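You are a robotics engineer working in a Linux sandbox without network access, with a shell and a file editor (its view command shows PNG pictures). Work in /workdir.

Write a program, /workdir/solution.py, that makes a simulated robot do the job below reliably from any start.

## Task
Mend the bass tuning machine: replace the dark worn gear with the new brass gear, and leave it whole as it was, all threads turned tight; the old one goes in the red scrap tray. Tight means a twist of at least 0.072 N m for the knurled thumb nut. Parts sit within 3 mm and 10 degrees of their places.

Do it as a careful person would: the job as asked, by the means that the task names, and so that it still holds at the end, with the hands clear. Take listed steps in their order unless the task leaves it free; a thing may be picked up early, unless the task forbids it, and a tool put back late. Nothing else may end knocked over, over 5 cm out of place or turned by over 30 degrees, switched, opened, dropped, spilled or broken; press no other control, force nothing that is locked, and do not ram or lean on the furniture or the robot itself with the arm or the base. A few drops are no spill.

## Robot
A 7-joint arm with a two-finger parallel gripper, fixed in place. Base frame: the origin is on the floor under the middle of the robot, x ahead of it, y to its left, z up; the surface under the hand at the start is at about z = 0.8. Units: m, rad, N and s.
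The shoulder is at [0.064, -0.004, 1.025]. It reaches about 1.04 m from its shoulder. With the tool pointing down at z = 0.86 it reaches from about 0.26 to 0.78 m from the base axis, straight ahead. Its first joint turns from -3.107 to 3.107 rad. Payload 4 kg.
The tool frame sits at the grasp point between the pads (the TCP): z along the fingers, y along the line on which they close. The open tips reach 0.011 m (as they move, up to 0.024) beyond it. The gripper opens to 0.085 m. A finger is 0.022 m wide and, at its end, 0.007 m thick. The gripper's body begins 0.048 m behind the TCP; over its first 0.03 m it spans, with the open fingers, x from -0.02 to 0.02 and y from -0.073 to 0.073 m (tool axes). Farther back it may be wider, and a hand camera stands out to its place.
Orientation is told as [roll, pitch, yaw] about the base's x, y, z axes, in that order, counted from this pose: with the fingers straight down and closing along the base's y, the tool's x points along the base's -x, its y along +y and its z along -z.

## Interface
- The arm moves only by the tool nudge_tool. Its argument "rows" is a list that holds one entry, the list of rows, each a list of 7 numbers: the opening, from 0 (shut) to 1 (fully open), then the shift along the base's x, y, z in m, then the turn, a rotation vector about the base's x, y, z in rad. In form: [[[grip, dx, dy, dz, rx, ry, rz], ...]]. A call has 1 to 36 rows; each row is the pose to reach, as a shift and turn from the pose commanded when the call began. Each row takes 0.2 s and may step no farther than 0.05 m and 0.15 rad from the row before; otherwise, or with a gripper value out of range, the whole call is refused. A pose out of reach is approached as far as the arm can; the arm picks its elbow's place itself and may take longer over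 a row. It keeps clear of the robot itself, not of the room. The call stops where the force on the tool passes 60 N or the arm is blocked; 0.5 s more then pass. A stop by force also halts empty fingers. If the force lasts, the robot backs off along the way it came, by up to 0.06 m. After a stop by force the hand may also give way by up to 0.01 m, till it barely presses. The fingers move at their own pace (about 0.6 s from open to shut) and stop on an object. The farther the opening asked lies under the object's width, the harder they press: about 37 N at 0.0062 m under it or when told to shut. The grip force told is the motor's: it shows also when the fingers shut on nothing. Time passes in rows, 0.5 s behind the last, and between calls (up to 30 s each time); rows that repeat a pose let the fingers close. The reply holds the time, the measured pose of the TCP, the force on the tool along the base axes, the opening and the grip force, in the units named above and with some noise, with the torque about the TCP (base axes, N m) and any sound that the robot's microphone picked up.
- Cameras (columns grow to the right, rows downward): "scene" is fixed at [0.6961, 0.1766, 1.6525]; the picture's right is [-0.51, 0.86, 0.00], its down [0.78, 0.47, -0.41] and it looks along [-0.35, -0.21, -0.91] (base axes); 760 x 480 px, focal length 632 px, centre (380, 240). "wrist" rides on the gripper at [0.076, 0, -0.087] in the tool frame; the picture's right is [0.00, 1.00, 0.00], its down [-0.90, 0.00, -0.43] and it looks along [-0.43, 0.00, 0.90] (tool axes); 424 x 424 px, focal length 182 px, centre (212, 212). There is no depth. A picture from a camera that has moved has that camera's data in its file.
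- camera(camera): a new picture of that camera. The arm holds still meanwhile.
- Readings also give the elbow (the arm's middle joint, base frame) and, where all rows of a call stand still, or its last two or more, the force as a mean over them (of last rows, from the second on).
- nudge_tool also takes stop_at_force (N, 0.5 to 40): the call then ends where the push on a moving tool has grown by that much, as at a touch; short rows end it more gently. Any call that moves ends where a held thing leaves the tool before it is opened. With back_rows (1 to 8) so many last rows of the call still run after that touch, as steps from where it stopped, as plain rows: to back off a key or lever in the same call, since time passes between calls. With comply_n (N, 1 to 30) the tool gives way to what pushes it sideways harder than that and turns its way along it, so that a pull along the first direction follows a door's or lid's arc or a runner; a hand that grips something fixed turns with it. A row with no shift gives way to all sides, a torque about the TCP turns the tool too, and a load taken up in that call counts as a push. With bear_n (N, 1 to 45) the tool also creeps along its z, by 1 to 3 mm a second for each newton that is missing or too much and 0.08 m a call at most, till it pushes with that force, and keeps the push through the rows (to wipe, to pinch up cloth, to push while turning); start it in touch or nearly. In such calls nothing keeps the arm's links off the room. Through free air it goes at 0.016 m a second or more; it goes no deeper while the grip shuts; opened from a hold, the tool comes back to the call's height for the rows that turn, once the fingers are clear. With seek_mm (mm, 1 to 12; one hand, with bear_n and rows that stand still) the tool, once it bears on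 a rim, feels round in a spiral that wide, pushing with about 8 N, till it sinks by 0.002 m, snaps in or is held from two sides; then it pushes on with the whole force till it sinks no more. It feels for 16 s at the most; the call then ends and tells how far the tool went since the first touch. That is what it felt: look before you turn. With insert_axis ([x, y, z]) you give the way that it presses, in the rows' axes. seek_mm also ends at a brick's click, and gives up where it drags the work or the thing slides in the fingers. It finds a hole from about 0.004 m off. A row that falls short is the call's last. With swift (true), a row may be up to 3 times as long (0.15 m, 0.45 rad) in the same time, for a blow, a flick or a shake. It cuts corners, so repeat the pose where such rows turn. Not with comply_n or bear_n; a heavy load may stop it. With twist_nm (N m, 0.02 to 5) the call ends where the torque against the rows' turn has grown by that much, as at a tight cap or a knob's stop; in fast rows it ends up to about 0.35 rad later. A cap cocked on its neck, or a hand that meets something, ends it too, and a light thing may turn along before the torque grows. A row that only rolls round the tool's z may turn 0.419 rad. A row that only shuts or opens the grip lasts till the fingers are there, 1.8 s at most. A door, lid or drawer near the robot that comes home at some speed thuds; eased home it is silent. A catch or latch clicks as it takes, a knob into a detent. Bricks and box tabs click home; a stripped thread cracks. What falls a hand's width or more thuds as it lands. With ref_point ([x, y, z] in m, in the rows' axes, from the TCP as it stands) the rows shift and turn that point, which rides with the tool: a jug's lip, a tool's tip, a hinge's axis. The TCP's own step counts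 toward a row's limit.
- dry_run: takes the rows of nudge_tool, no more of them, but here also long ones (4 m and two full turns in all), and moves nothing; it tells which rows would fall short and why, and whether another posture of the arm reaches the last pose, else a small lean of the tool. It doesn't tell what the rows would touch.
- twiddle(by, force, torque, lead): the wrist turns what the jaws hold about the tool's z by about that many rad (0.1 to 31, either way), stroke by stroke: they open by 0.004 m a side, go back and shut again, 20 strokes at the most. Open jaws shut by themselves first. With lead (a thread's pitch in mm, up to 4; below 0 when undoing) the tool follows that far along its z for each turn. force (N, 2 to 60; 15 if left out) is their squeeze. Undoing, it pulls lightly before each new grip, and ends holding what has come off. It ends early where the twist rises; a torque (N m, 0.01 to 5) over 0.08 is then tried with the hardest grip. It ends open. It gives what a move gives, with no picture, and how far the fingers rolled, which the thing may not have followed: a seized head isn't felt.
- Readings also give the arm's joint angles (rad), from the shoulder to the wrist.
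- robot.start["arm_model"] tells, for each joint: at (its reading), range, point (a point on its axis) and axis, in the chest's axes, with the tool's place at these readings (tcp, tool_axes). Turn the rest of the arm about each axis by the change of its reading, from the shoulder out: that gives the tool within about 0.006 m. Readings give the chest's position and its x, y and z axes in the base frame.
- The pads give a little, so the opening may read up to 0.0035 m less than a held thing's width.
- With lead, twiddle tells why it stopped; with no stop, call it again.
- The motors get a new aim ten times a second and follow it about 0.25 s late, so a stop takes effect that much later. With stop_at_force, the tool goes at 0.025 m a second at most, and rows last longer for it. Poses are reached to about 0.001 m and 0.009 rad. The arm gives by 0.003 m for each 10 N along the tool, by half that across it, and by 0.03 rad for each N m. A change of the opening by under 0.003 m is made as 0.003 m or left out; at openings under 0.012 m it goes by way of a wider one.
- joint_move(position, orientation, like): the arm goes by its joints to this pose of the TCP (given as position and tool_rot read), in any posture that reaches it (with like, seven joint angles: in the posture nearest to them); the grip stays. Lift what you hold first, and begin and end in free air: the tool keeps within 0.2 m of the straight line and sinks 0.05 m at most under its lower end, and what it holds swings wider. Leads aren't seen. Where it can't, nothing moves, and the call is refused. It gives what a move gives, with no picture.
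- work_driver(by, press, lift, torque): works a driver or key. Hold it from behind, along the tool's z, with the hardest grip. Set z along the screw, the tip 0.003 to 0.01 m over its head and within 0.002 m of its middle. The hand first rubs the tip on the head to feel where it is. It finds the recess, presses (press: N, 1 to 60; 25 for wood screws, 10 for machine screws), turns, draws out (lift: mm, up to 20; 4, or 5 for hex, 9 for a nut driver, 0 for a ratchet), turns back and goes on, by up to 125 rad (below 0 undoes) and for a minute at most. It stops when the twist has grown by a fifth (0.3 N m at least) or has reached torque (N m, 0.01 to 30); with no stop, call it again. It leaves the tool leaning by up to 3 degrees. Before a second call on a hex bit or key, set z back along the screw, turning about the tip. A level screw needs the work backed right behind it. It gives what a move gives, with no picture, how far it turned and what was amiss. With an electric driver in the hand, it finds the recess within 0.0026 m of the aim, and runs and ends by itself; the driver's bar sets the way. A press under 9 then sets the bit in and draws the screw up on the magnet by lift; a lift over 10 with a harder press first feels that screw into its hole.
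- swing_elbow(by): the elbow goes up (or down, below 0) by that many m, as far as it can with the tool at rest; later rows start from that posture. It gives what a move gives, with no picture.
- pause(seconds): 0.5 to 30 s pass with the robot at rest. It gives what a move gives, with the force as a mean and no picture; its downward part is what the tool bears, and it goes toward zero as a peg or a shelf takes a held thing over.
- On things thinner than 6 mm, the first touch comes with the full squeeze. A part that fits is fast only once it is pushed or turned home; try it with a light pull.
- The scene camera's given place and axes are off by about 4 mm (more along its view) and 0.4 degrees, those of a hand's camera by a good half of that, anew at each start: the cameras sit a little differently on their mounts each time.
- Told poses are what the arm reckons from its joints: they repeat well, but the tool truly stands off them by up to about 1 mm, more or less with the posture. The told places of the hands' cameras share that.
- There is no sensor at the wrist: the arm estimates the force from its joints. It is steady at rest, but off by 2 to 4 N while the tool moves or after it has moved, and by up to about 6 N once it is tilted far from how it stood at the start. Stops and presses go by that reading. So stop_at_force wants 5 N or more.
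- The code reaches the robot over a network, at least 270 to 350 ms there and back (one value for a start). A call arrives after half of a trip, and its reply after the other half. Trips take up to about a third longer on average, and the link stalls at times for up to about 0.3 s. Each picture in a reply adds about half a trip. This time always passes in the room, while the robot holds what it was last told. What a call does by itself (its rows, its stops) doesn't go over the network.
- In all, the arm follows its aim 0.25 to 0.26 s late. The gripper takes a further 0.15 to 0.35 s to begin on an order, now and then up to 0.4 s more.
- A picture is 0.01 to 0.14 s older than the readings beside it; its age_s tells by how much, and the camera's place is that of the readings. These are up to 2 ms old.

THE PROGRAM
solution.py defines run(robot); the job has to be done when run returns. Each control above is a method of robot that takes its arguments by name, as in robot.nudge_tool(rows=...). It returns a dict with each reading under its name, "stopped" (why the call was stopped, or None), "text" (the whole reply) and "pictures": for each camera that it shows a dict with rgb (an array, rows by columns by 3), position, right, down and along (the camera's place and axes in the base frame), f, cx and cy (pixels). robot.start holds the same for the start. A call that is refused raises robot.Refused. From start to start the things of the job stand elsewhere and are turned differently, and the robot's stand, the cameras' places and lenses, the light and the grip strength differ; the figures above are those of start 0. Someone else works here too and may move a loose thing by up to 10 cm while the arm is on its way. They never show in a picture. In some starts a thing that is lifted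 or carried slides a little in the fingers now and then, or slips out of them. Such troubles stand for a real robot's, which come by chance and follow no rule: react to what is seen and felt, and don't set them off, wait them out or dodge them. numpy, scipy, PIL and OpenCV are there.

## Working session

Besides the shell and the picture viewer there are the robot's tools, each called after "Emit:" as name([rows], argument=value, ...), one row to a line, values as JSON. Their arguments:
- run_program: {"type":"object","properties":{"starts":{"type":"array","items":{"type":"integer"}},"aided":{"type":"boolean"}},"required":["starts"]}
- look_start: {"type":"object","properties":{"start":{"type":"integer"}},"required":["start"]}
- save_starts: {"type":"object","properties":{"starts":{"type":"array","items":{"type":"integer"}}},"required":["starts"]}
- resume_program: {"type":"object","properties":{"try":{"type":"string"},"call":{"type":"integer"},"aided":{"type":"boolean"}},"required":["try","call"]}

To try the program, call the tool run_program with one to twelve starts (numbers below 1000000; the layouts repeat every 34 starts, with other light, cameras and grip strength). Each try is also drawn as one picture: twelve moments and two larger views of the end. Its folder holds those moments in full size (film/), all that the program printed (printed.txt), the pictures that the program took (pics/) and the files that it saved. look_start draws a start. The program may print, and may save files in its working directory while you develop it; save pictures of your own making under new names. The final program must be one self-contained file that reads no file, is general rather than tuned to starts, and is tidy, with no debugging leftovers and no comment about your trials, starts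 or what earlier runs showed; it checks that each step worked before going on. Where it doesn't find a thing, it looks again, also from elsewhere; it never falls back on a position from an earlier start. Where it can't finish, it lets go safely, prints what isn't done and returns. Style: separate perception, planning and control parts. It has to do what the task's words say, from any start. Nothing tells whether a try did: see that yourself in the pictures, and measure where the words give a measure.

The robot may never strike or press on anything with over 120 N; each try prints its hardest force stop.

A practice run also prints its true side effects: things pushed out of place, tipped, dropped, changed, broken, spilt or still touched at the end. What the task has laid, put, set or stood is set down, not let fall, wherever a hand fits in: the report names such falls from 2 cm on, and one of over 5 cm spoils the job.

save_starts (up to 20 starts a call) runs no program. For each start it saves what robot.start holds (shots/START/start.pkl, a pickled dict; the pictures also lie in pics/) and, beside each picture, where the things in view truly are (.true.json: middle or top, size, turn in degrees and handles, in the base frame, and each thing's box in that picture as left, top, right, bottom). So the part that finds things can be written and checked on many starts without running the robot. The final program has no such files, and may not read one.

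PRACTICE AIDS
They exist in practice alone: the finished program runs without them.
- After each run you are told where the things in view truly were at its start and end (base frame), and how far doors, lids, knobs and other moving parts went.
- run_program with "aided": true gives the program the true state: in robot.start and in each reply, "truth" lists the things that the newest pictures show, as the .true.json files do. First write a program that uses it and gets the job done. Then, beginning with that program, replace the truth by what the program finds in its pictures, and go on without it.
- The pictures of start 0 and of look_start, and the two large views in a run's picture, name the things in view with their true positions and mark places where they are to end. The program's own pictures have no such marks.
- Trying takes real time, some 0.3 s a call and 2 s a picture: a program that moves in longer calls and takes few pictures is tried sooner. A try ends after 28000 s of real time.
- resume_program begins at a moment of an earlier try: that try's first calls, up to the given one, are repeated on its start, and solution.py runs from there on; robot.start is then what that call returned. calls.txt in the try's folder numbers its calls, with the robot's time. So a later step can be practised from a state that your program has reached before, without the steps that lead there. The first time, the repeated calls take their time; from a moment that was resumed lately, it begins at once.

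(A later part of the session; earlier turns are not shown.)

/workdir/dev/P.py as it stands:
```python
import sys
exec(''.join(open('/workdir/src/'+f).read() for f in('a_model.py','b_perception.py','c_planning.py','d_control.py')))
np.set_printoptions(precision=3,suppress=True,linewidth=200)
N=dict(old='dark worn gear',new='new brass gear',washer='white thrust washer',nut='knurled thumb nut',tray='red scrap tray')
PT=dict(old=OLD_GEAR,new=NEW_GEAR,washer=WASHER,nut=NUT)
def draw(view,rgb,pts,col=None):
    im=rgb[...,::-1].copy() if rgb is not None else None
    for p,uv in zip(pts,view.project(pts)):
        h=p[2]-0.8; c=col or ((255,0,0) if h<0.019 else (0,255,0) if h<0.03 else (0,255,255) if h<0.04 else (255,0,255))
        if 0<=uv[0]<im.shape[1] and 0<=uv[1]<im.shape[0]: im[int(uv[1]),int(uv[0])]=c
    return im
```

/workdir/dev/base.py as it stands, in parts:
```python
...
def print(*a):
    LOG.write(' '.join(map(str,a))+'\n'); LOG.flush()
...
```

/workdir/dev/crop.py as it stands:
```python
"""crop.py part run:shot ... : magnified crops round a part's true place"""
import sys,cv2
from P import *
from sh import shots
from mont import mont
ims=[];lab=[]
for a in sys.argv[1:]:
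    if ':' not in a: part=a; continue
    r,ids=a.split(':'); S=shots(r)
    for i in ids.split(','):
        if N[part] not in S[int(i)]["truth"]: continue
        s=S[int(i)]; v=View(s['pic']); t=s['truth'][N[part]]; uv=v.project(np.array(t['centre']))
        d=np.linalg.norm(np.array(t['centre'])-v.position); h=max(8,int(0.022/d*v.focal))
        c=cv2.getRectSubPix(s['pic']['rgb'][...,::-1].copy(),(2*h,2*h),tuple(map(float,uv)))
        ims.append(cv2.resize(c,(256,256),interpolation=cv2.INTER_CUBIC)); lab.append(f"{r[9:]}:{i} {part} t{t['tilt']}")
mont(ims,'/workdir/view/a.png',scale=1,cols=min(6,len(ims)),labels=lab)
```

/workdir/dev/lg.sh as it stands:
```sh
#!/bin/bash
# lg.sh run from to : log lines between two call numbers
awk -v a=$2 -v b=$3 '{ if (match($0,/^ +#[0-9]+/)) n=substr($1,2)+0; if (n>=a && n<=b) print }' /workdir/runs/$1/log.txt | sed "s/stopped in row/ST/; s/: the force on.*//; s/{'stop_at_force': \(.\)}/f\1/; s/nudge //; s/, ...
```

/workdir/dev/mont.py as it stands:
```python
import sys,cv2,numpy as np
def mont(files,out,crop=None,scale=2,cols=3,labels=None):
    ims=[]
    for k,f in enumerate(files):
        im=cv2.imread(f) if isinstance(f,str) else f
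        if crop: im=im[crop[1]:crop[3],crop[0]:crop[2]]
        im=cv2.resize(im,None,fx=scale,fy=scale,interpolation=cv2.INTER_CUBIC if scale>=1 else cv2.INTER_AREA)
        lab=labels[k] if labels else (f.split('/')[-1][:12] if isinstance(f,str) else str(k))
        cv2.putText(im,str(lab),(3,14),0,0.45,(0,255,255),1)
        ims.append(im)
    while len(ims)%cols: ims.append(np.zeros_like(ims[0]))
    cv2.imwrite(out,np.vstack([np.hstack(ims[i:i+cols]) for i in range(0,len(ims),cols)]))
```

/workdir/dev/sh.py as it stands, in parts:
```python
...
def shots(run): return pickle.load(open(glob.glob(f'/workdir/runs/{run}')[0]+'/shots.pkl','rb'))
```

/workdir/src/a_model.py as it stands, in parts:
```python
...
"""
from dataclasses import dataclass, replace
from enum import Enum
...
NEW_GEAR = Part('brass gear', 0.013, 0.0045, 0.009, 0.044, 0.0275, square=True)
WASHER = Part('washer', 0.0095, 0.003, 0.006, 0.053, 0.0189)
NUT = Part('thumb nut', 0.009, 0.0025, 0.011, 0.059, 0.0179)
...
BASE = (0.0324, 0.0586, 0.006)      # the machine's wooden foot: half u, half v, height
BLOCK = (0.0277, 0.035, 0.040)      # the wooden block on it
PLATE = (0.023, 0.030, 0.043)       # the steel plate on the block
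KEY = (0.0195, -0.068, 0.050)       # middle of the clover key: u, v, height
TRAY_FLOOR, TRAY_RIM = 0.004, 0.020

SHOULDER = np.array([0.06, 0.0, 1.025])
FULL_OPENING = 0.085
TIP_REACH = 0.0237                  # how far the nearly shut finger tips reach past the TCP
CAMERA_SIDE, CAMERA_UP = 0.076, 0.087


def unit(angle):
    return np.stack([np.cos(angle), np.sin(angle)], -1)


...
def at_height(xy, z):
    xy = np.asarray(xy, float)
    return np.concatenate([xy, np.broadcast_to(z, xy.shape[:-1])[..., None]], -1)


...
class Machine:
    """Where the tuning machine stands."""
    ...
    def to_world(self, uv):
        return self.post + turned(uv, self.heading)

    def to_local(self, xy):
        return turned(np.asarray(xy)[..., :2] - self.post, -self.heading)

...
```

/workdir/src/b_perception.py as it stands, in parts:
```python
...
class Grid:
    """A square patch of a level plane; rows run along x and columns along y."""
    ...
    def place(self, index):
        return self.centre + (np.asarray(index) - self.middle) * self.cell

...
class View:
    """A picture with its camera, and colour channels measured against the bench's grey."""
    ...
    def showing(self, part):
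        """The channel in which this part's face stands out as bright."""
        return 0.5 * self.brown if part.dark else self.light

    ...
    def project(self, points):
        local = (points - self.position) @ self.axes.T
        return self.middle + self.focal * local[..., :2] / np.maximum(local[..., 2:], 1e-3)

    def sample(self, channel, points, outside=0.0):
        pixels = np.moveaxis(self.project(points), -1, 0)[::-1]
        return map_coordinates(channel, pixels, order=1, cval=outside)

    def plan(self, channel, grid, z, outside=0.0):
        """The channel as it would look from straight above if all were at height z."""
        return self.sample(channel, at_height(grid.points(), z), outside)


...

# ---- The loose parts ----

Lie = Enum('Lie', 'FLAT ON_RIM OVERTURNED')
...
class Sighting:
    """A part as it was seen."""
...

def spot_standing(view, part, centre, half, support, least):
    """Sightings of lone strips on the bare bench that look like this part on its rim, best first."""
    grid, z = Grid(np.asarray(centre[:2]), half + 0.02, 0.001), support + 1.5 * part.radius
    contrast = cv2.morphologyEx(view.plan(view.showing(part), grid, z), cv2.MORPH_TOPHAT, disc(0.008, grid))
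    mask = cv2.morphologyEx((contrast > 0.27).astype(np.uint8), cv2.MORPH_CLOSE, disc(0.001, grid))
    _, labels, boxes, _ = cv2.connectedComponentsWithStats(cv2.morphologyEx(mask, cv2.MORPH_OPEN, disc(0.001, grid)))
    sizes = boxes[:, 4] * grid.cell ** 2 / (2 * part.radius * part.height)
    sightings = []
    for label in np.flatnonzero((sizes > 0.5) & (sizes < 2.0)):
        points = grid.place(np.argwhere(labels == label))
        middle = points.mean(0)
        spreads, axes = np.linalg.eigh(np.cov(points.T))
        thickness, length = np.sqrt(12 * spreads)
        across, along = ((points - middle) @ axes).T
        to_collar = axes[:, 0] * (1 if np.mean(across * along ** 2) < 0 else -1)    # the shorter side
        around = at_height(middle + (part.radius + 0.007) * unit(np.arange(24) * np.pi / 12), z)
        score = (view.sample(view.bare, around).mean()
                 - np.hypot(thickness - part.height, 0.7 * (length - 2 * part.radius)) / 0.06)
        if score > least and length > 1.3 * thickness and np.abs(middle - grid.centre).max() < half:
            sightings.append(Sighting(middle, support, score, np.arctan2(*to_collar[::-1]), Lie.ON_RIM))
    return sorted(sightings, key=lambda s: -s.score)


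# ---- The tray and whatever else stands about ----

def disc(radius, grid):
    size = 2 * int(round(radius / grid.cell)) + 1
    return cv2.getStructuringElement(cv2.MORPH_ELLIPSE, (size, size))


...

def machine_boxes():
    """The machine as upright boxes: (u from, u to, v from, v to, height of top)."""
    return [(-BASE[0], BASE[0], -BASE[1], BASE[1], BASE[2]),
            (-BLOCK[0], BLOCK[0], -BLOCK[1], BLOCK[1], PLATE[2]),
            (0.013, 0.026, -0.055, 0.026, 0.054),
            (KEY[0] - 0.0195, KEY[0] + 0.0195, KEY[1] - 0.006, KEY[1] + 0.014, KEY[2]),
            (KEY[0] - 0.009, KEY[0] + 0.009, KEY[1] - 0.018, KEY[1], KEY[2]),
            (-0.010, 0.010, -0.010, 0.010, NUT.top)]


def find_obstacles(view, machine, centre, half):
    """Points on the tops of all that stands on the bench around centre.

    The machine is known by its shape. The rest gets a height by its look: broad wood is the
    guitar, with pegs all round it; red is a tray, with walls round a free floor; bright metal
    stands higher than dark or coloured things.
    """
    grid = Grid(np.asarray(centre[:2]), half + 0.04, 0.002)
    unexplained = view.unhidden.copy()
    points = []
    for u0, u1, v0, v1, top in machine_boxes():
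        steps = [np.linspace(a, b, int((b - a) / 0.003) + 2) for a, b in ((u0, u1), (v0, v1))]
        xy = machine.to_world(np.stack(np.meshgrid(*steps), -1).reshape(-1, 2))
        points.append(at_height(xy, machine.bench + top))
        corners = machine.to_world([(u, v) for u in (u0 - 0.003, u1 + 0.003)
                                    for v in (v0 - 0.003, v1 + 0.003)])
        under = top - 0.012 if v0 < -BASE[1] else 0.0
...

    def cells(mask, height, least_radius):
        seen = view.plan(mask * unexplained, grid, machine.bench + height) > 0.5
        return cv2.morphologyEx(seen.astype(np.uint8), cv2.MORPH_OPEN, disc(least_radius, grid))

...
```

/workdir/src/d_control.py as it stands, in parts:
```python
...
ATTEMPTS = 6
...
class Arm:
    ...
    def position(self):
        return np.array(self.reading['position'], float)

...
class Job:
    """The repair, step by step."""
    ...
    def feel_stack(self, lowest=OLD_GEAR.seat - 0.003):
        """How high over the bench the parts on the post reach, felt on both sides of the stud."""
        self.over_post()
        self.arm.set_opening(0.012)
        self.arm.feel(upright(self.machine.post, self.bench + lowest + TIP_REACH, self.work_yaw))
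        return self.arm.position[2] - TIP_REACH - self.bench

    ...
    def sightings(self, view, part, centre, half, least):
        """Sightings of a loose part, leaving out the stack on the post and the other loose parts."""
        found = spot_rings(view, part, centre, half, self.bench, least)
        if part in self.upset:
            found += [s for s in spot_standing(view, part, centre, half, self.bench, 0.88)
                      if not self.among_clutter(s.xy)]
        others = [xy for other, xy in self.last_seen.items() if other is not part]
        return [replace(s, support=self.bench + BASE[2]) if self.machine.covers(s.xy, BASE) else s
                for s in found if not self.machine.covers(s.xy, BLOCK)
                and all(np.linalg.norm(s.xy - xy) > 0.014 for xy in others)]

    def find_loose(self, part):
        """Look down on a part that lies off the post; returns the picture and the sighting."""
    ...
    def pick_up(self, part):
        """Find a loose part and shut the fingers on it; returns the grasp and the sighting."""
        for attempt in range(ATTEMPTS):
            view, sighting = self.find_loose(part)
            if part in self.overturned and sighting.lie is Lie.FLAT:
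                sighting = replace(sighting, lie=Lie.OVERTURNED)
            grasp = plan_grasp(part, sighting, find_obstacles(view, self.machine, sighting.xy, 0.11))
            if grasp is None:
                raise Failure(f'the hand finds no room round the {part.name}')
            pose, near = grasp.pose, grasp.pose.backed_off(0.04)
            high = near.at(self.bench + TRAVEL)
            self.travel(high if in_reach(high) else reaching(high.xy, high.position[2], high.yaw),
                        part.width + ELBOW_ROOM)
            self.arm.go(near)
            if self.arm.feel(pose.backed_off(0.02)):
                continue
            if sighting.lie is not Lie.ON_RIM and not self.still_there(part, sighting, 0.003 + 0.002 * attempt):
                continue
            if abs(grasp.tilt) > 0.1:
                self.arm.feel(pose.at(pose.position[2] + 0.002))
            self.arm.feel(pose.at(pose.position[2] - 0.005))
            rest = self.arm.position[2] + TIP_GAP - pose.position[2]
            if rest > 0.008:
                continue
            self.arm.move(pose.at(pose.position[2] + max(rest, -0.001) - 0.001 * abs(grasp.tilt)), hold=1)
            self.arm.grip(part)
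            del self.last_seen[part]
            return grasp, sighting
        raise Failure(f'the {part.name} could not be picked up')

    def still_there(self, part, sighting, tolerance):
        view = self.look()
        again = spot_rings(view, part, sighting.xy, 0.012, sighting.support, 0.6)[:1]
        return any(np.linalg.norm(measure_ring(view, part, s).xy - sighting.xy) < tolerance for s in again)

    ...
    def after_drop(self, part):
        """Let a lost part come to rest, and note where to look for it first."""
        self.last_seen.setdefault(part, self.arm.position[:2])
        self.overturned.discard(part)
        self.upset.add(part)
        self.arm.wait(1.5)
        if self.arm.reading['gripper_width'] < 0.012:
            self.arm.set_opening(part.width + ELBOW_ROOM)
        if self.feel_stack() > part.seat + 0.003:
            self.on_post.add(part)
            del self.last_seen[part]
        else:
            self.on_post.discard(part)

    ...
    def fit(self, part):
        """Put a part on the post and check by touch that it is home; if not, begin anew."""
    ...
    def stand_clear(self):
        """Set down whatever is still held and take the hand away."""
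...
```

```bash
cd /workdir; cp -r src dev/src_bak2; python - <<'E'
import re
p='src/b_perception.py'; s=open(p).read()

# machine boxes and silhouette move up to the machine's section
boxes=s[s.index('def machine_boxes():'):s.index('def find_obstacles(')]
s=s.replace(boxes,'')
sil='''def clear_of_machine(view, machine):
    """The mask of the pixels that show neither the machine nor the fingers."""
    mask = view.unhidden.copy()
    for box in MACHINE_BOXES:
        corners = machine.to_world(list(product(np.add(box.u, (-0.003, 0.003)), np.add(box.v, (-0.003, 0.003)))))
        pixels = view.project(np.vstack([at_height(corners, machine.bench + z) for z in box.z]))
        cv2.fillConvexPoly(mask, cv2.convexHull(np.int32(pixels.clip(-9999, 9999))), 0)
    return mask


'''
s=s.replace('# ---- The loose parts ----',sil+'# ---- The loose parts ----')
old=s[s.index('    unexplained = view.unhidden.copy()'):s.index('    def cells(mask, height, least_radius):')]
s=s.replace(old,'''    unexplained = clear_of_machine(view, machine)
    points = []
    for box in MACHINE_BOXES:
        steps = [np.linspace(a, b, int((b - a) / 0.003) + 2) for a, b in (box.u, box.v)]
        points.append(at_height(machine.to_world(list(product(*steps))), machine.bench + box.z[1]))

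''')
old=s[s.index('def spot_standing('):s.index('# ---- The tray and whatever')]
s=s.replace(old,'''def spot_standing(view, machine, part, centre, half, least):
    """Sightings of lone strips on the bare bench that look like this part on its rim, best first."""
    grid, z = Grid(np.asarray(centre[:2]), half + 0.02, 0.001), machine.bench + 1.5 * part.radius
    clear = clear_of_machine(view, machine)
    shown = view.plan(view.showing(part), grid, z)
    mask = np.uint8(cv2.morphologyEx(shown, cv2.MORPH_TOPHAT, disc(0.008, grid)) > 0.27)
    mask[view.plan(clear, grid, z) < 0.5] = 0
    for operation in (cv2.MORPH_CLOSE, cv2.MORPH_OPEN):
        mask = cv2.morphologyEx(mask, operation, disc(0.001, grid))
    _, labels, boxes, _ = cv2.connectedComponentsWithStats(mask)
    sizes = boxes[:, 4] * grid.cell ** 2 / (2 * part.radius * part.height)
    sightings = []
    for label in np.flatnonzero((sizes > 0.5) & (sizes < 2.0)):
        points = grid.place(np.argwhere(labels == label))
        middle = points.mean(0)
        spreads, axes = np.linalg.eigh(np.cov(points.T))
        thickness, length = np.sqrt(12 * spreads)
        across, along = ((points - middle) @ axes).T
        to_collar = axes[:, 0] * (1 if np.mean(across * along ** 2) < 0 else -1)    # the shorter side
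        around = at_height(middle + (part.radius + 0.007) * unit(np.arange(24) * np.pi / 12), z)
        alone = view.sample(np.maximum(view.bare, 1 - clear), around).mean()
        score = alone - np.hypot(thickness - part.height, 0.7 * (length - 2 * part.radius)) / 0.06
        if score > least and length > 1.3 * thickness and np.abs(middle - grid.centre).max() < half:
            sightings.append(Sighting(middle, machine.bench, score, np.arctan2(*to_collar[::-1]), Lie.ON_RIM))
    return sorted(sightings, key=lambda s: -s.score)


''')
open(p,'w').write(s)

p='src/a_model.py'; s=open(p).read()
s=s.replace('''TRAY_FLOOR, TRAY_RIM = 0.004, 0.020
''','''TRAY_FLOOR, TRAY_RIM = 0.004, 0.020

Box = namedtuple('Box', 'u v z')    # each a pair: from, to
MACHINE_BOXES = [
    Box((-BASE[0], BASE[0]), (-BASE[1], BASE[1]), (0.0, BASE[2])),
    Box((-BLOCK[0], BLOCK[0]), (-BLOCK[1], BLOCK[1]), (0.0, PLATE[2])),
    Box((0.013, 0.026), (-0.055, 0.026), (0.0, 0.054)),             # the worm
    Box((0.0, 0.039), (-0.074, -0.054), (0.038, KEY[2])),           # the key's side leaves
    Box((0.0105, 0.0285), (-0.086, -0.068), (0.038, KEY[2])),       # the key's end leaf
    Box((-0.010, 0.010), (-0.010, 0.010), (0.0, NUT.top))]          # the post with its stack
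''')
s=s.replace('from dataclasses import','from collections import namedtuple\nfrom dataclasses import')
open(p,'w').write(s)

p='src/d_control.py'; s=open(p).read()
s=s.replace("spot_standing(view, part, centre, half, self.bench, 0.88)","spot_standing(view, self.machine, part, centre, half, 0.88)")
s=s.replace('''        for attempt in range(ATTEMPTS):
            view, sighting = self.find_loose(part)
''','''        sighting = None
        for _ in range(ATTEMPTS):
            earlier = sighting
            view, sighting = self.find_loose(part)
            seen_twice = earlier and np.linalg.norm(earlier.xy - sighting.xy) < 0.003
''')
s=s.replace('''            if sighting.lie is not Lie.ON_RIM and not self.still_there(part, sighting, 0.003 + 0.002 * attempt):
''','''            if not (seen_twice or sighting.lie is Lie.ON_RIM or self.still_there(part, sighting)):
''')
s=s.replace('def still_there(self, part, sighting, tolerance):','def still_there(self, part, sighting):').replace('< tolerance for s in again','< 0.003 for s in again')
s=s.replace("if self.feel_stack() > part.seat + 0.003:\n            self.on_post.add(part)","if self.feel_stack() > part.top - 0.0012:\n            self.on_post.add(part)")
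open(p,'w').write(s)
E
dev/build.sh; cat dev/sh.py dev/exp.sh dev/e1.py; cd dev; python crop.py washer 025_start1:26,27,28,29,30,31,32,33 nut 025_start10:30,31,32,33,34,35,36,37 2>&1 | tail -3; grep -n "SHOT" ../runs/025_start1/log.txt | tail -22 | cut -c1-60;  grep -n "SHOT" ../runs/025_start10/log.txt | tail -22 | cut -c1-60
```

```text
1436 ../solution.py
import pickle,glob
def shots(run): return pickle.load(open(glob.glob(f'/workdir/runs/{run}')[0]+'/shots.pkl','rb'))
#!/bin/bash
# exp.sh file : solution = src + experiment tail + harness
cd /workdir/src; cat a_*.py b_*.py c_*.py d_*.py $1 z_dev.py > ../solution.py; python -c "compile(open('../solution.py').read(),'s','exec')"

def run(robot):
    job = Job(robot); arm = job.arm
    job.machine = m = Machine(np.array([0.7146, 0.0197]), 0.002, 0.8002)
    job.mount_error = np.array([0.0001, -0.001, 0.0019, -0.0031, -0.0016, -0.0008])
    job.on_post = {NEW_GEAR, WASHER}; job.last_seen[NUT] = np.array([0.6149, -0.071]); arm.opening = 0.012
    job.tighten_nut = lambda home: (_log('SAY caught'), arm.move(upright(arm.aim.xy, arm.aim.position[2] + 0.001, arm.aim.yaw + 3.0)), arm.move(arm.aim.at(0.905), step=0.004), job.on_post.discard(NUT), job.park(NUT, room=0.11), 1 / 0)
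    try: job.fit(NUT)
    except ZeroDivisionError: pass
    for k in range(4):
        job.right_nut()
    job.find_loose(NUT)
381:    #202 SHOT29 wrist old[0.479, -0.062, 0.808]/-90/0 ne
391:    #207 SHOT30 wrist old[0.479, -0.062, 0.808]/-90/0 ne
414:    #219 SHOT31 wrist old[0.479, -0.062, 0.808]/-90/0 ne
417:    #220 SHOT32 scene old[0.479, -0.062, 0.808]/-90/0 ne
422:    #222 SHOT33 wrist old[0.479, -0.062, 0.808]/-90/0 ne
427:    #224 SHOT34 wrist old[0.479, -0.062, 0.808]/-90/0 ne
431:    #226 SHOT35 wrist old[0.479, -0.062, 0.808]/-90/0 ne
434:    #227 SHOT36 scene old[0.479, -0.062, 0.808]/-90/0 ne
439:    #229 SHOT37 wrist old[0.479, -0.062, 0.808]/-90/0 ne
444:    #231 SHOT38 wrist new[0.615, -0.08, 0.848]/180/180 w
448:    #233 SHOT39 wrist old[0.479, -0.062, 0.808]/-90/0 ne
451:    #234 SHOT40 scene old[0.479, -0.062, 0.808]/-90/0 ne
455:    #236 SHOT41 wrist old[0.479, -0.062, 0.808]/-90/0 ne
460:    #238 SHOT42 wrist old[0.479, -0.062, 0.808]/-90/0 ne
463:    #239 SHOT43 scene old[0.479, -0.062, 0.808]/-90/0 ne
467:    #241 SHOT44 wrist old[0.479, -0.062, 0.808]/-90/0 ne
470:    #242 SHOT45 scene old[0.479, -0.062, 0.808]/-90/0 ne
474:    #244 SHOT46 wrist old[0.479, -0.062, 0.808]/-90/0 ne
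477:    #245 SHOT47 scene old[0.479, -0.062, 0.808]/-90/0 ne
481:    #247 SHOT48 wrist old[0.479, -0.062, 0.808]/-90/0 ne
484:    #248 SHOT49 scene old[0.479, -0.062, 0.808]/-90/0 ne
493:    #250 SHOT50 wrist old[0.479, -0.062, 0.808]/-90/0 ne
451:    #248 SHOT30 wrist old[0.73, 0.072, 0.808]/-88/0 new[
461:    #253 SHOT31 wrist old[0.73, 0.072, 0.808]/-88/0 new[
469:    #257 SHOT32 wrist old[0.73, 0.072, 0.808]/-88/0 new[
492:    #267 SHOT33 wrist old[0.73, 0.072, 0.808]/-88/0 new[
495:    #268 SHOT34 scene old[0.73, 0.072, 0.808]/-88/0 new[
500:    #270 SHOT35 wrist new[0.715, -0.13, 0.849]/-180/0 wa
505:    #272 SHOT36 wrist new[0.715, -0.13, 0.849]/-180/0 wa
509:    #274 SHOT37 wrist old[0.73, 0.072, 0.808]/-88/0 new[
512:    #275 SHOT38 scene old[0.73, 0.072, 0.808]/-88/0 new[
517:    #277 SHOT39 wrist new[0.715, -0.13, 0.849]/-180/0 wa
522:    #279 SHOT40 wrist new[0.715, -0.13, 0.849]/-180/0 wa
525:    #280 SHOT41 scene old[0.73, 0.072, 0.808]/-88/0 new[
529:    #282 SHOT42 wrist old[0.73, 0.072, 0.808]/-88/0 new[
532:    #283 SHOT43 scene old[0.73, 0.072, 0.808]/-88/0 new[
536:    #285 SHOT44 wrist old[0.73, 0.072, 0.808]/-88/0 new[
539:    #286 SHOT45 scene old[0.73, 0.072, 0.808]/-88/0 new[
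543:    #288 SHOT46 wrist old[0.73, 0.072, 0.808]/-88/0 new[
548:    #290 SHOT47 wrist old[0.73, 0.072, 0.808]/-88/0 new[
551:    #291 SHOT48 scene old[0.73, 0.072, 0.808]/-88/0 new[
555:    #293 SHOT49 wrist new[0.715, -0.13, 0.849]/-180/0 wa
558:    #294 SHOT50 scene old[0.73, 0.072, 0.808]/-88/0 new[
567:    #296 SHOT51 wrist old[0.73, 0.072, 0.808]/-88/0 new[
```

```bash
cd /workdir/dev; cat > t10.py <<'E'
from P import *
import pickle,glob,re
from multiprocessing import Pool
def machine_of(r):
    m=[l for l in open(r+'/log.txt') if 'measure_machine' in l]
    x=[float(a) for a in re.findall(r'-?\d+\.\d*',m[-1])[:4]]
    return Machine(np.array(x[:2]),np.radians(x[2]),x[3])
def work(r):
    out=[]
    try: S=pickle.load(open(r+'/shots.pkl','rb')); M=machine_of(r)
    except Exception: return out
    T={}
    for i,s in enumerate(S):
        if 'truth' not in s or 'tag' not in s: return out
        T.update(s['truth'])
        if not s['truth'] or s['tag'] not in('find_loose','close_in_on','find_tray','confirm_machine','RIM','find_machine'): continue
        v=View(s['pic'],on_wrist=s['cam']=='wrist'); c=v.position[:2] if s['cam']=='wrist' else np.array([.55,-.05]); half=0.12 if s['cam']=='wrist' else 0.38
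        for k,p in PT.items():
            G=spot_standing(v,M,p,c,half,0.8); t=T.get(N[k])
            if t and 60<t['tilt']<120 and t['centre'][2]>0.7 and np.abs(np.array(t['centre'][:2])-c).max()<half:
                g=[g for g in G if np.linalg.norm(g.xy-t['centre'][:2])<0.015]; G=[x for x in G if not g or x is not g[0]]
                out.append((k,'TRUE',r[14:],i,s['cam'],'off %.3f'%np.linalg.norm(np.array(t['centre'][:2])-c),*(['%.2f'%g[0].score,np.round((g[0].xy-t['centre'][:2])*1e3,1),round(np.degrees(g[0].turn)),round(t['yaw'])] if g else ['MISS'])))
            for g in [g for g in G if M.to_local(g.xy)[0]<.05 and g.score>.88]:
                d={kk:np.linalg.norm(np.array(T[kk]['centre'][:2])-g.xy) for kk in T if 'centre' in T[kk]}; kk=min(d,key=d.get)
                out.append((k,'false',s['cam'],kk[-12:],round(g.score,2),round(float(np.linalg.norm(g.xy-c)),3),r[14:],i,np.round(M.to_local(g.xy)*1e3)))
    return out
if __name__=='__main__':
    R=[r for p in sys.argv[1:] for r in glob.glob(f'/workdir/runs/{p}*')]
    with Pool(2) as P: O=sum(P.map(work,R),[])
    for o in sorted((o for o in O if o[1]=='TRUE'),key=lambda o:(o[0],o[5])):
        if float(o[5][4:])<0.04: print(*o)
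    import collections
    D=collections.defaultdict(list)
    for o in O:
        if o[1]=='false': D[o[0],o[2],o[3]].append(o[4:])
    for k in sorted(D): print(*k,len(D[k]),*max(D[k],key=lambda x:x[0]))
E
time python t10.py 025 024 023
```

```text
new TRUE 023_start21 27 wrist off 0.005 0.99 [-0.6 -1.9] 83 -7
new TRUE 023_start23 29 wrist off 0.007 0.97 [-1.   3.6] 73 161
new TRUE 023_start3 26 wrist off 0.009 0.98 [ 0.1 -0.7] -114 156
new TRUE 023_start21 28 wrist off 0.018 0.99 [ 0.7 -0.9] 83 -7
new TRUE 023_start23 30 wrist off 0.019 0.99 [-3.2  0.5] 71 161
new TRUE 023_start3 27 wrist off 0.023 0.99 [ 1. -1.] 65 156
nut TRUE 025_start2 10 wrist off 0.001 0.98 [ 2.7 -0.6] 156 67
nut TRUE 024_start25 11 wrist off 0.002 0.97 [-2.6  0.9] -28 -121
nut TRUE 024_start13 14 wrist off 0.002 0.97 [ 1.5 -0.2] -39 51
nut TRUE 023_start3 12 wrist off 0.003 0.96 [-0.3  0. ] -95 173
nut TRUE 025_start4 16 wrist off 0.005 0.98 [ 2.8 -0.9] 30 -55
nut TRUE 023_start3 13 wrist off 0.014 MISS
nut TRUE 024_start13 6 wrist off 0.030 MISS
nut TRUE 024_start25 10 wrist off 0.031 0.97 [-1.8  2.1] -28 -121
nut TRUE 023_start3 35 wrist off 0.031 0.96 [-0.6  1. ] -94 173
nut TRUE 025_start4 10 wrist off 0.035 MISS
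old TRUE 023_start27 27 wrist off 0.004 0.99 [-3.3 -1.5] -109 161
old TRUE 023_start3 33 wrist off 0.005 0.98 [-0.8 -0.9] 77 -14
old TRUE 023_start27 28 wrist off 0.015 0.99 [ 1.  -3.9] 70 161
old TRUE 023_start3 34 wrist off 0.018 0.98 [ 1.5 -1.9] 75 -14
washer TRUE 025_start1 42 wrist off 0.004 0.97 [ 0.9 -2.8] 94 -178
washer TRUE 023_start23 22 wrist off 0.005 0.97 [-0.1  3.2] 63 153
washer TRUE 023_start3 19 wrist off 0.008 0.98 [-0.7 -1.1] -90 -179
washer TRUE 023_start3 20 wrist off 0.009 0.98 [ 1.6 -1.3] 91 -179
washer TRUE 023_start23 23 wrist off 0.017 0.98 [-2.1  0.7] 62 153
washer TRUE 025_start1 32 scene off 0.020 MISS
washer TRUE 025_start1 36 scene off 0.020 MISS
washer TRUE 025_start1 40 scene off 0.020 0.91 [-4.6  2. ] -77 -178
washer TRUE 025_start1 43 scene off 0.020 0.91 [-4.7  1.6] -77 -178
washer TRUE 025_start1 45 scene off 0.020 0.90 [-4.6  1.8] -75 -178
washer TRUE 025_start1 47 scene off 0.020 0.91 [-5.   1.5] -79 -178
washer TRUE 025_start1 49 scene off 0.020 0.92 [-5.3  1.3] 97 -178
washer TRUE 025_start1 31 wrist off 0.024 0.96 [ 1.2 -3.9] 92 -178
new scene hrust washer 10 0.92 0.084 023_start3 22 [-89.  71.]
new scene rk worn gear 4 0.92 0.148 023_start3 15 [-130.  -64.]
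new wrist hrust washer 14 0.93 0.124 023_start27 21 [-152. -122.]
new wrist rk worn gear 12 0.93 0.058 023_start7 14 [-99. 146.]
new wrist w brass gear 3 0.95 0.086 024_start13 2 [-82.   1.]
nut scene hrust washer 10 1.0 0.083 023_start3 36 [-89.  70.]
nut scene k test probe 1 0.93 0.197 025_start6 37 [ 50. -78.]
nut wrist ed thumb nut 2 0.96 0.001 025_start11 14 [-43.  -6.]
nut wrist hrust washer 14 0.97 0.09 023_start3 33 [-97.  71.]
nut wrist rk worn gear 2 0.95 0.015 023_start3 34 [-98. -16.]
nut wrist w brass gear 6 0.96 0.089 024_start13 2 [-85.   1.]
old scene ed thumb nut 1 0.89 0.172 025_start6 0 [ 41. -43.]
old scene rk worn gear 2 0.91 0.064 024_start28 25 [-10.  64.]
old wrist rk worn gear 1 0.95 0.091 024_start28 14 [-16.  64.]
washer scene ed thumb nut 5 0.93 0.204 024_start13 7 [-225.  103.]
washer scene hrust washer 1 0.89 0.143 024_start28 13 [-122.  160.]
washer scene k test probe 1 0.94 0.196 025_start6 37 [ 50. -77.]
washer scene rk worn gear 1 0.89 0.067 024_start28 25 [-7. 64.]
washer wrist ed thumb nut 16 0.93 0.119 024_start24 10 [-92.  79.]
washer wrist rk worn gear 3 0.96 0.014 023_start3 34 [-97. -16.]
washer wrist w brass gear 2 0.96 0.106 024_start22 2 [-101.  -39.]
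real	0m28.892s
user	0m53.103s
sys	0m2.194s
```

```bash
cd /workdir/dev; grep -n "SHOT" ../runs/025_start10/log.txt | tail -19 | sed 's/old.*washer/w/' | cut -c1-130; python crop.py nut 025_start10:33,34,35,36,37,39 025_start11:6,8,14 025_start4:10 024_start13:6 023_start3:13; grep "= spot_rings\|SHOT" ../runs/025_start11/log.txt | sed -n 12,30p | sed 's/old.*washer/w/' | cut -c1-200
```

```text
492:    #267 SHOT33 wrist w[0.715, -0.13, 0.856]/-25/0 nut[0.669, -0.103, 0.808]/89/90 tray[0.729, 0.075, 0.81]/-80/0
495:    #268 SHOT34 scene w[0.715, -0.13, 0.856]/-25/0 nut[0.669, -0.103, 0.808]/89/90 tray[0.729, 0.075, 0.81]/-80/0
500:    #270 SHOT35 wrist new[0.715, -0.13, 0.849]/-180/0 washer[0.715, -0.13, 0.856]/-25/0
505:    #272 SHOT36 wrist new[0.715, -0.13, 0.849]/-180/0 washer[0.715, -0.13, 0.856]/-25/0
509:    #274 SHOT37 wrist w[0.715, -0.13, 0.856]/-25/0 nut[0.669, -0.103, 0.808]/89/90 tray[0.729, 0.075, 0.81]/-80/0
512:    #275 SHOT38 scene w[0.715, -0.13, 0.856]/-25/0 nut[0.669, -0.103, 0.808]/89/90 tray[0.729, 0.075, 0.81]/-80/0
517:    #277 SHOT39 wrist new[0.715, -0.13, 0.849]/-180/0 washer[0.715, -0.13, 0.856]/-25/0
522:    #279 SHOT40 wrist new[0.715, -0.13, 0.849]/-180/0 washer[0.715, -0.13, 0.856]/-25/0 nut[0.669, -0.103, 0.808]/89/90 tray[0
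525:    #280 SHOT41 scene w[0.715, -0.13, 0.856]/-25/0 nut[0.669, -0.103, 0.808]/89/90 tray[0.729, 0.075, 0.81]/-80/0
529:    #282 SHOT42 wrist w[0.715, -0.13, 0.856]/-25/0 nut[0.669, -0.103, 0.808]/89/90 tray[0.729, 0.075, 0.81]/-80/0
532:    #283 SHOT43 scene w[0.715, -0.13, 0.856]/-25/0 nut[0.669, -0.103, 0.808]/89/90 tray[0.729, 0.075, 0.81]/-80/0
536:    #285 SHOT44 wrist w[0.715, -0.13, 0.856]/-25/0 nut[0.669, -0.103, 0.808]/89/90
539:    #286 SHOT45 scene w[0.715, -0.13, 0.856]/-25/0 nut[0.669, -0.103, 0.808]/89/90
543:    #288 SHOT46 wrist w[0.715, -0.13, 0.856]/-25/0 nut[0.669, -0.103, 0.808]/89/90 tray[0.729, 0.075, 0.81]/-80/0
548:    #290 SHOT47 wrist w[0.715, -0.13, 0.856]/-25/0 nut[0.669, -0.103, 0.808]/89/90 tray[0.729, 0.075, 0.81]/-80/0
551:    #291 SHOT48 scene w[0.715, -0.13, 0.856]/-25/0 nut[0.669, -0.103, 0.808]/89/90 tray[0.729, 0.075, 0.81]/-80/0
555:    #293 SHOT49 wrist new[0.715, -0.13, 0.849]/-180/0 washer[0.715, -0.13, 0.856]/-25/0 nut[0.669, -0.103, 0.808]/89/90 tray[0
558:    #294 SHOT50 scene w[0.715, -0.13, 0.856]/-25/0 nut[0.669, -0.103, 0.808]/89/90 tray[0.729, 0.075, 0.81]/-80/0
567:    #296 SHOT51 wrist w[0.715, -0.13, 0.856]/-25/0 nut[0.669, -0.103, 0.808]/89/90 tray[0.729, 0.075, 0.81]/-80/0
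  = spot_rings []
    #50 SHOT8 wrist w[0.562, 0.379, 0.856]/-44/0 nut[0.537, 0.346, 0.807]/-3/24 tray[0.436, 0.506, 0.81]/-30/0
  = spot_rings [S([0.5361 0.344 ] 0.8000 0 1.00 FL)]
    #54 SHOT9 wrist w[0.562, 0.379, 0.856]/-44/0 nut[0.537, 0.346, 0.807]/-3/24 tray[0.436, 0.506, 0.81]/-30/0
  = spot_rings []
    #58 SHOT10 wrist w[0.562, 0.379, 0.856]/-44/0 nut[0.537, 0.346, 0.807]/-3/24 tray[0.436, 0.506, 0.81]/-30/0
  = spot_rings [S([0.5362 0.344 ] 0.8000 0 1.00 FL)]
    #62 SHOT11 wrist w[0.562, 0.379, 0.856]/-44/0 nut[0.537, 0.346, 0.807]/-3/24 tray[0.436, 0.506, 0.81]/-30/0
  = spot_rings []
    #66 SHOT12 wrist w[0.562, 0.379, 0.856]/-44/0 nut[0.537, 0.346, 0.807]/-3/24 tray[0.436, 0.506, 0.81]/-30/0
  = spot_rings [S([0.5361 0.344 ] 0.8000 0 1.00 FL)]
    #70 SHOT13 wrist w[0.562, 0.379, 0.856]/-44/0 nut[0.537, 0.346, 0.807]/-3/24 tray[0.436, 0.506, 0.81]/-30/0
  = spot_rings []
    #74 SHOT14 wrist w[0.562, 0.379, 0.856]/-44/0 nut[0.537, 0.346, 0.807]/-3/24 tray[0.436, 0.506, 0.81]/-30/0
  = spot_rings [S([0.5361 0.3441] 0.8000 0 1.00 FL)]
    #78 SHOT15 wrist w[0.562, 0.379, 0.856]/-44/0 nut[0.537, 0.346, 0.807]/-3/24 tray[0.436, 0.506, 0.81]/-30/0
  = spot_rings []
    #82 SHOT16 wrist w[0.562, 0.379, 0.856]/-44/0 nut[0.537, 0.346, 0.807]/-3/24 tray[0.436, 0.506, 0.81]/-30/0
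  = spot_rings [S([0.5361 0.3441] 0.8000 0 1.00 FL)]
```

View /workdir/view/a.png

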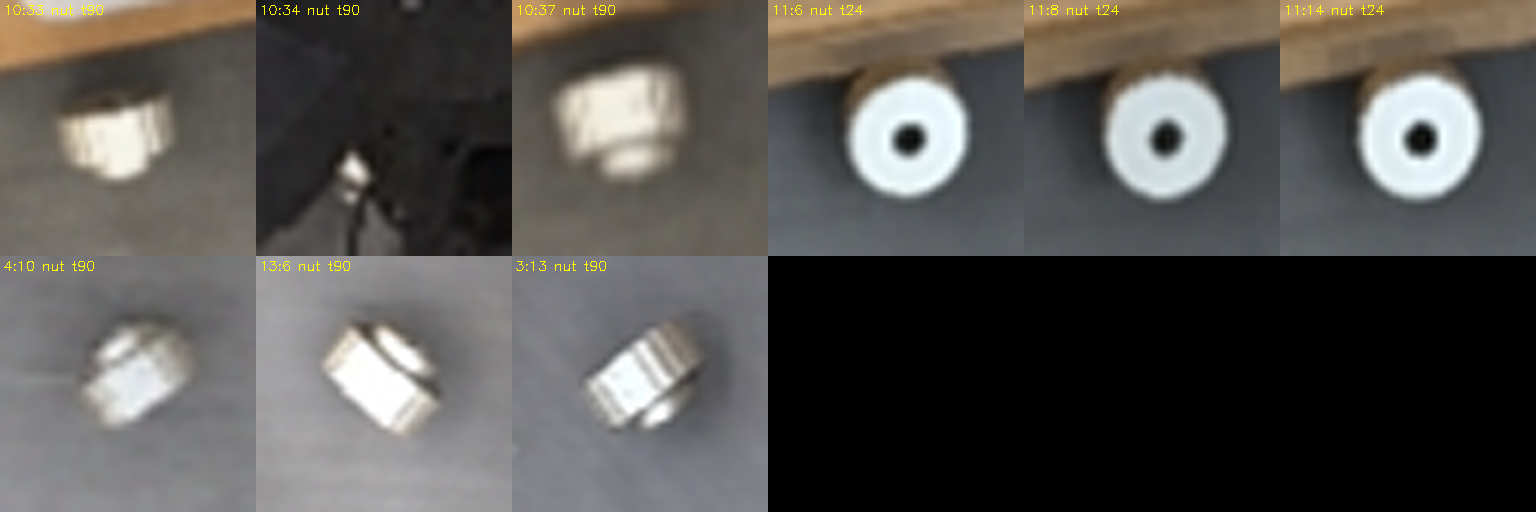

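```bash
cd /workdir/dev; cat > t11.py <<'E'
from t10 import *
from sh import shots
from mont import mont
ims=[]
for r,i in(('025_start10',33),('025_start10',37),('025_start4',10),('024_start13',6),('023_start3',13),('025_start2',10)):
    s=shots(r)[i]; M=machine_of('/workdir/runs/'+r); view=View(s['pic'],on_wrist=True); t=np.array(s['truth'][N['nut']]['centre']); part=NUT
    print(r,i,'off',np.round(t[:2]-view.position[:2],3),[(np.round((g.xy-t[:2])*1e3,1),round(g.score,2),round(np.degrees(g.turn))) for g in spot_standing(view,M,NUT,t[:2],0.03,0.3)],s['truth'][N['nut']]['yaw'])
    grid,z=Grid(t[:2],0.025,0.001),M.bench+1.5*part.radius
    th=cv2.morphologyEx(view.plan(view.showing(part),grid,z),cv2.MORPH_TOPHAT,disc(0.008,grid))
    im=np.dstack([np.clip(th*255,0,255),(th>.27)*200,view.plan(view.bare,grid,z)*80]).astype(np.uint8); ims.append(cv2.resize(im,(255,255),interpolation=cv2.INTER_NEAREST))
mont(ims,'/workdir/view/a.png',scale=1,cols=6)
E
python t11.py
```

```text
025_start10 33 off [-0.038  0.028] [(array([-0.6,  1.3]), np.float64(0.98), -179)] 89.0
025_start10 37 off [0.034 0.027] [(array([0.6, 1.4]), np.float64(0.98), 176)] 89.0
025_start4 10 off [-0.034 -0.007] [] -55.0
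024_start13 6 off [-0.022  0.019] [] 51.0
023_start3 13 off [-0.013  0.005] [(array([ 0.6, -0.3]), np.float64(0.94), -100)] 173.0
025_start2 10 off [0.    0.001] [(array([ 2.8, -0.6]), np.float64(0.98), 156)] 67.0
```

View /workdir/view/a.png

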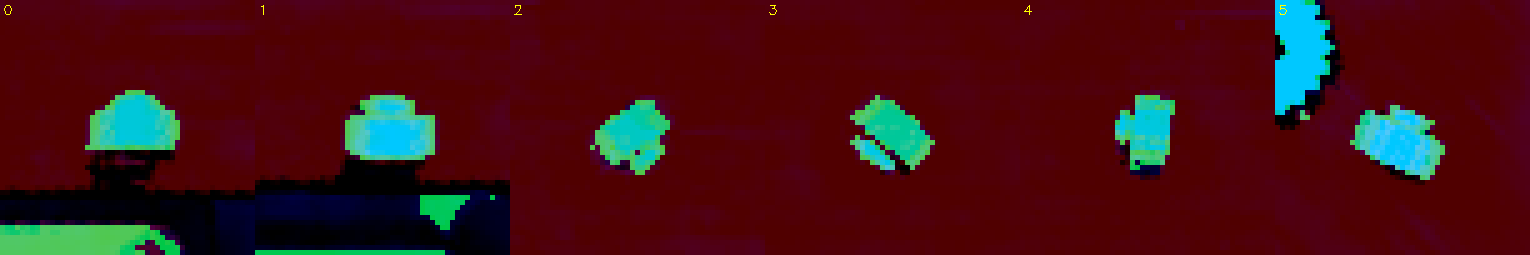

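```bash
cd /workdir/dev; sed -i 's/length > 1.3 \* thickness/length > 1.15 * thickness/' ../src/b_perception.py; python t11.py; python t10.py 025 024 023 | grep -v TRUE | awk '$(NF-6)<0.03 || 1' | cut -c1-100
```

```text
025_start10 33 off [-0.038  0.028] [(array([-0.6,  1.3]), np.float64(0.98), -179)] 89.0
025_start10 37 off [0.034 0.027] [(array([0.6, 1.4]), np.float64(0.98), 176)] 89.0
025_start4 10 off [-0.034 -0.007] [] -55.0
024_start13 6 off [-0.022  0.019] [(array([ 1.6, -0.5]), np.float64(0.96), -32)] 51.0
023_start3 13 off [-0.013  0.005] [(array([ 0.6, -0.3]), np.float64(0.94), -100)] 173.0
025_start2 10 off [0.    0.001] [(array([ 2.8, -0.6]), np.float64(0.98), 156)] 67.0
new scene hrust washer 10 0.92 0.084 023_start3 22 [-89.  71.]
new scene rk worn gear 4 0.92 0.148 023_start3 15 [-130.  -64.]
new wrist hrust washer 14 0.93 0.124 023_start27 21 [-152. -122.]
new wrist rk worn gear 12 0.93 0.058 023_start7 14 [-99. 146.]
new wrist w brass gear 3 0.95 0.086 024_start13 2 [-82.   1.]
nut scene hrust washer 10 1.0 0.083 023_start3 36 [-89.  70.]
nut scene k test probe 1 0.93 0.197 025_start6 37 [ 50. -78.]
nut wrist ed thumb nut 7 0.96 0.001 025_start11 8 [-43.  -6.]
nut wrist hrust washer 17 0.97 0.09 023_start3 33 [-97.  71.]
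nut wrist rk worn gear 2 0.95 0.015 023_start3 34 [-98. -16.]
nut wrist w brass gear 6 0.96 0.089 024_start13 2 [-85.   1.]
old scene ed thumb nut 1 0.89 0.172 025_start6 0 [ 41. -43.]
old scene rk worn gear 2 0.91 0.064 024_start28 25 [-10.  64.]
old wrist rk worn gear 1 0.95 0.091 024_start28 14 [-16.  64.]
washer scene ed thumb nut 5 0.93 0.204 024_start13 7 [-225.  103.]
washer scene hrust washer 1 0.89 0.143 024_start28 13 [-122.  160.]
washer scene k test probe 1 0.94 0.196 025_start6 37 [ 50. -77.]
washer scene rk worn gear 1 0.89 0.067 024_start28 25 [-7. 64.]
washer scene w brass gear 1 0.89 0.26 025_start2 0 [-273.  681.]
washer wrist ed thumb nut 22 0.93 0.119 024_start24 10 [-92.  79.]
washer wrist rk worn gear 3 0.96 0.014 023_start3 34 [-97. -16.]
washer wrist w brass gear 2 0.96 0.106 024_start22 2 [-101.  -39.]
```

```bash
cd /workdir/dev; cat > e2.py <<'E'

def run(robot):
    job = Job(robot); arm = job.arm
    job.machine = m = Machine(np.array([0.7146, 0.0197]), 0.002, 0.8002)
    job.mount_error = np.array([0.0001, -0.001, 0.0019, -0.0031, -0.0016, -0.0008])
    job.on_post = {NEW_GEAR, WASHER}; job.last_seen[NUT] = np.array([0.6149, -0.071]); arm.opening = 0.012
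    job.fit(NUT)
    job.stand_clear()
E
./exp.sh ../dev/e2.py; ./lg.sh 018_start19 160 166 150
```

```text
    #160 f5 t 502.2 [0.7146,0.0195,0.8833] [-0.004,-0.002,-3.14] F [1.4,3.1,-0.2] w 0.0115 0.1  ST 15
    #161 f5 t 503.7 [0.7146,0.0195,0.8833] [-0.004,-0.002,-3.14] F [1.2,3.2,0.1] w 0.0115 0.0  ST 3
  = feel_stack 0.0594
> fit [thumb nut]
>> pick_up [thumb nut]
>>> find_loose [thumb nut]
    #162  t 505.5 [0.7149,0.0196,0.9058] [-0.004,0.0,-3.14] F [-1.4,2.9,-0.6] w 0.0115 0.0   
    #163  t 507.7 [0.5386,-0.061,0.9054] [0.001,0.009,3.014] F [0.2,3.8,-0.2] w 0.0115 0.2   
    #164 SHOT29 wrist
  = spot_rings [S([ 0.6147 -0.0714  0.8112] 0 1.00)]
  = measure_ring S([ 0.6149 -0.071   0.8112] 0 1.00)
  = find_loose [S([ 0.6149 -0.071   0.8112] 0 1.00)]
  = plan_grasp G(P([ 0.6149 -0.071   0.8254] 3.01 [-0. -0.]) True)
    #165  t 509.8 [0.6153,-0.0711,0.9044] [0.003,0.003,3.014] F [-0.4,2.6,-1.7] w 0.0288 0.0   
    #166  t 511.0 [0.615,-0.0707,0.8656] [0.004,0.007,3.014] F [0.3,2.8,-2.4] w 0.0288 0.1   
```

Emit:
resume_program(try="018_start19", call=164, aided=true)

```text
start 19: the program ran to its end; ended at 911 s after 106 calls; force stops 0; side effects: none; picture: runs/026_start19/film.png
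truly, at the start (base frame, m): new brass gear middle [0.628, 0.012, 0.805], turned -177.0 degrees; white thrust washer middle [0.715, 0.02, 0.856], turned -90.0 degrees; knurled thumb nut middle [0.715, 0.02, 0.864], turned -90.0 degrees; dark worn gear middle [0.715, 0.02, 0.848], turned -90.0 degrees; scrap top [0.704, 0.186, 0.804], turned -72.0 degrees
truly, at the end (base frame, m): new brass gear middle [0.715, 0.02, 0.848], turned 180.0 degrees; white thrust washer middle [0.715, 0.02, 0.856], turned -122.0 degrees; knurled thumb nut middle [0.715, 0.02, 0.864], turned -138.0 degrees; dark worn gear middle [0.705, 0.185, 0.808], turned -90.0 degrees; scrap top [0.704, 0.186, 0.804], turned -72.0 degrees; red scrap tray middle [0.704, 0.186, 0.81], turned -72.0 degrees; third tuning peg middle [0.798, 0.117, 0.833], turned to -0.0 degrees (shut 0.0, open 360.0); second tuning peg middle [0.798, 0.151, 0.833], turned to -0.0 degrees (shut 0.0, open 360.0); first tuning peg middle [0.798, 0.185, 0.833], turned to -0.0 degrees (shut 0.0, open 360.0); black test probe middle [0.845, -0.02, 0.806], turned -90.0 degrees; red test probe middle [0.845, -0.1, 0.806], turned -90.0 degrees; nine volt battery middle [0.798, -0.2, 0.808], turned -180.0 degrees; sixth tuning peg middle [0.902, 0.117, 0.833], turned to 0.0 degrees (shut 0.0, open 360.0); fifth tuning peg middle [0.902, 0.151, 0.833], turned to 0.0 degrees (shut 0.0, open 360.0); fourth tuning peg middle [0.902, 0.185, 0.833], turned to 0.0 degrees (shut 0.0, open 360.0); cork-faced neck rest middle [0.85, 0.3, 0.818], turned -90.0 degrees
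truly, parts that move: third tuning peg turns from 0 (shut) to 360 (open) degrees: -0 at the start, -0 to -0 on the way, -0 at the end; second tuning peg turns from 0 (shut) to 360 (open) degrees: -0 at the start, -0 to -0 on the way, -0 at the end; first tuning peg turns from 0 (shut) to 360 (open) degrees: -0 at the start, -0 to -0 on the way, -0 at the end; sixth tuning peg turns from 0 (shut) to 360 (open) degrees: 0 at the start, 0 to 0 on the way, 0 at the end; fifth tuning peg turns from 0 (shut) to 360 (open) degrees: 0 at the start, 0 to 0 on the way, 0 at the end; fourth tuning peg turns from 0 (shut) to 360 (open) degrees: 0 at the start, 0 to 0 on the way, 0 at the end
```

```bash
cd /workdir/dev; grep "^>\|SHOT\|plan_grasp\|!!\|= start_thread\|= tighten\|= feel_stack" ../runs/026_start19/log.txt | sed 's/old\[.*nut/nut/; s/tray.*//; s/new\[.*nut/nut/' | cut -c1-130
```

```text
> fit [thumb nut]
>> take_true [thumb nut]
>>> pick_up [thumb nut]
>>>> find_loose [thumb nut]
>>>>> close_in_on [thumb nut [ 0.6149 -0.071 ]]
    #2 SHOT0 wrist
  = plan_grasp G(P([ 0.6152 -0.071   0.8254] 3.01 [-0. -0.]) True)
>>>> still_there [thumb nut S([ 0.6152 -0.071 ] 0.8002 0 1.00 FL)]
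    #6 SHOT1 wrist
>>> see_held [thumb nut]
    #11 SHOT2 wrist nut[0.615, -0.071, 0.806]/-105/180 
>>> see_held [thumb nut]
    #15 SHOT3 wrist nut[0.675, 0.02, 0.886]/-98/180 
>> put_on [thumb nut -0.0001 0.0000]
>>> start_thread [0.8844]
  = start_thread False
>> park [thumb nut]
    #22 SHOT4 wrist nut[0.525, 0.019, 0.887]/-115/180 
>>> set_down [thumb nut P([0.5646 0.0194 0.8254] 3.14 [ 0. -0.])]
>> take_true [thumb nut]
>>> pick_up [thumb nut]
>>>> find_loose [thumb nut]
>>>>> close_in_on [thumb nut [0.5646 0.0194]]
    #31 SHOT5 wrist
  = plan_grasp G(P([0.5609 0.0341 0.8254] 1.61 [-0.87 -0.03]) False)
>>>> still_there [thumb nut S([0.5615 0.0193] 0.8002 0 1.00 OV)]
    #35 SHOT6 wrist
>>> tip_over [thumb nut G(P([0.5609 0.0341 0.8254] 1.61 [-0.87 -0.03]) False) S([0.5615 0.0193] 0.8002 0 1.00 OV)]
>>>> set_down [thumb nut P([0.5621 0.0026 0.8262] 1.61 [0.78 0.03])]
>>> pick_up [thumb nut]
>>>> find_loose [thumb nut]
>>>>> close_in_on [thumb nut [0.5615 0.0193]]
    #49 SHOT7 wrist nut[0.56, 0.023, 0.808]/-177/90 
  = plan_grasp G(P([0.5583 0.0346 0.8277] 1.69 [-0.55 -0.07]) False)
>>> park [thumb nut -0.7854]
    #61 SHOT8 wrist nut[0.529, 0.019, 0.883]/-140/59 
>>>> set_down [thumb nut P([0.6052 0.0027 0.8262] 1.61 [0.78 0.03])]
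>>> pick_up [thumb nut]
>>>> find_loose [thumb nut]
>>>>> close_in_on [thumb nut [0.6046 0.0195]]
    #70 SHOT9 wrist nut[0.604, 0.016, 0.805]/114/0 
  = plan_grasp G(P([0.6039 0.0161 0.8254] 3.17 [ 0. -0.]) True)
>>>> still_there [thumb nut S([0.6039 0.0161] 0.8002 0 1.00 FL)]
    #74 SHOT10 wrist nut[0.604, 0.016, 0.805]/114/0 
>>> see_held [thumb nut]
    #79 SHOT11 wrist nut[0.604, 0.016, 0.806]/114/1 
>>> see_held [thumb nut]
    #83 SHOT12 wrist nut[0.675, 0.02, 0.886]/113/1 
>> put_on [thumb nut -0.0001 0.0000]
>>> start_thread [0.8844]
  = start_thread True
>>> tighten_nut [0.8844]
  = tighten_nut True
>> feel_stack []
  = feel_stack 0.0704
> stand_clear []
    #106 SHOT13 wrist nut[0.715, 0.02, 0.864]/-138/0 
```

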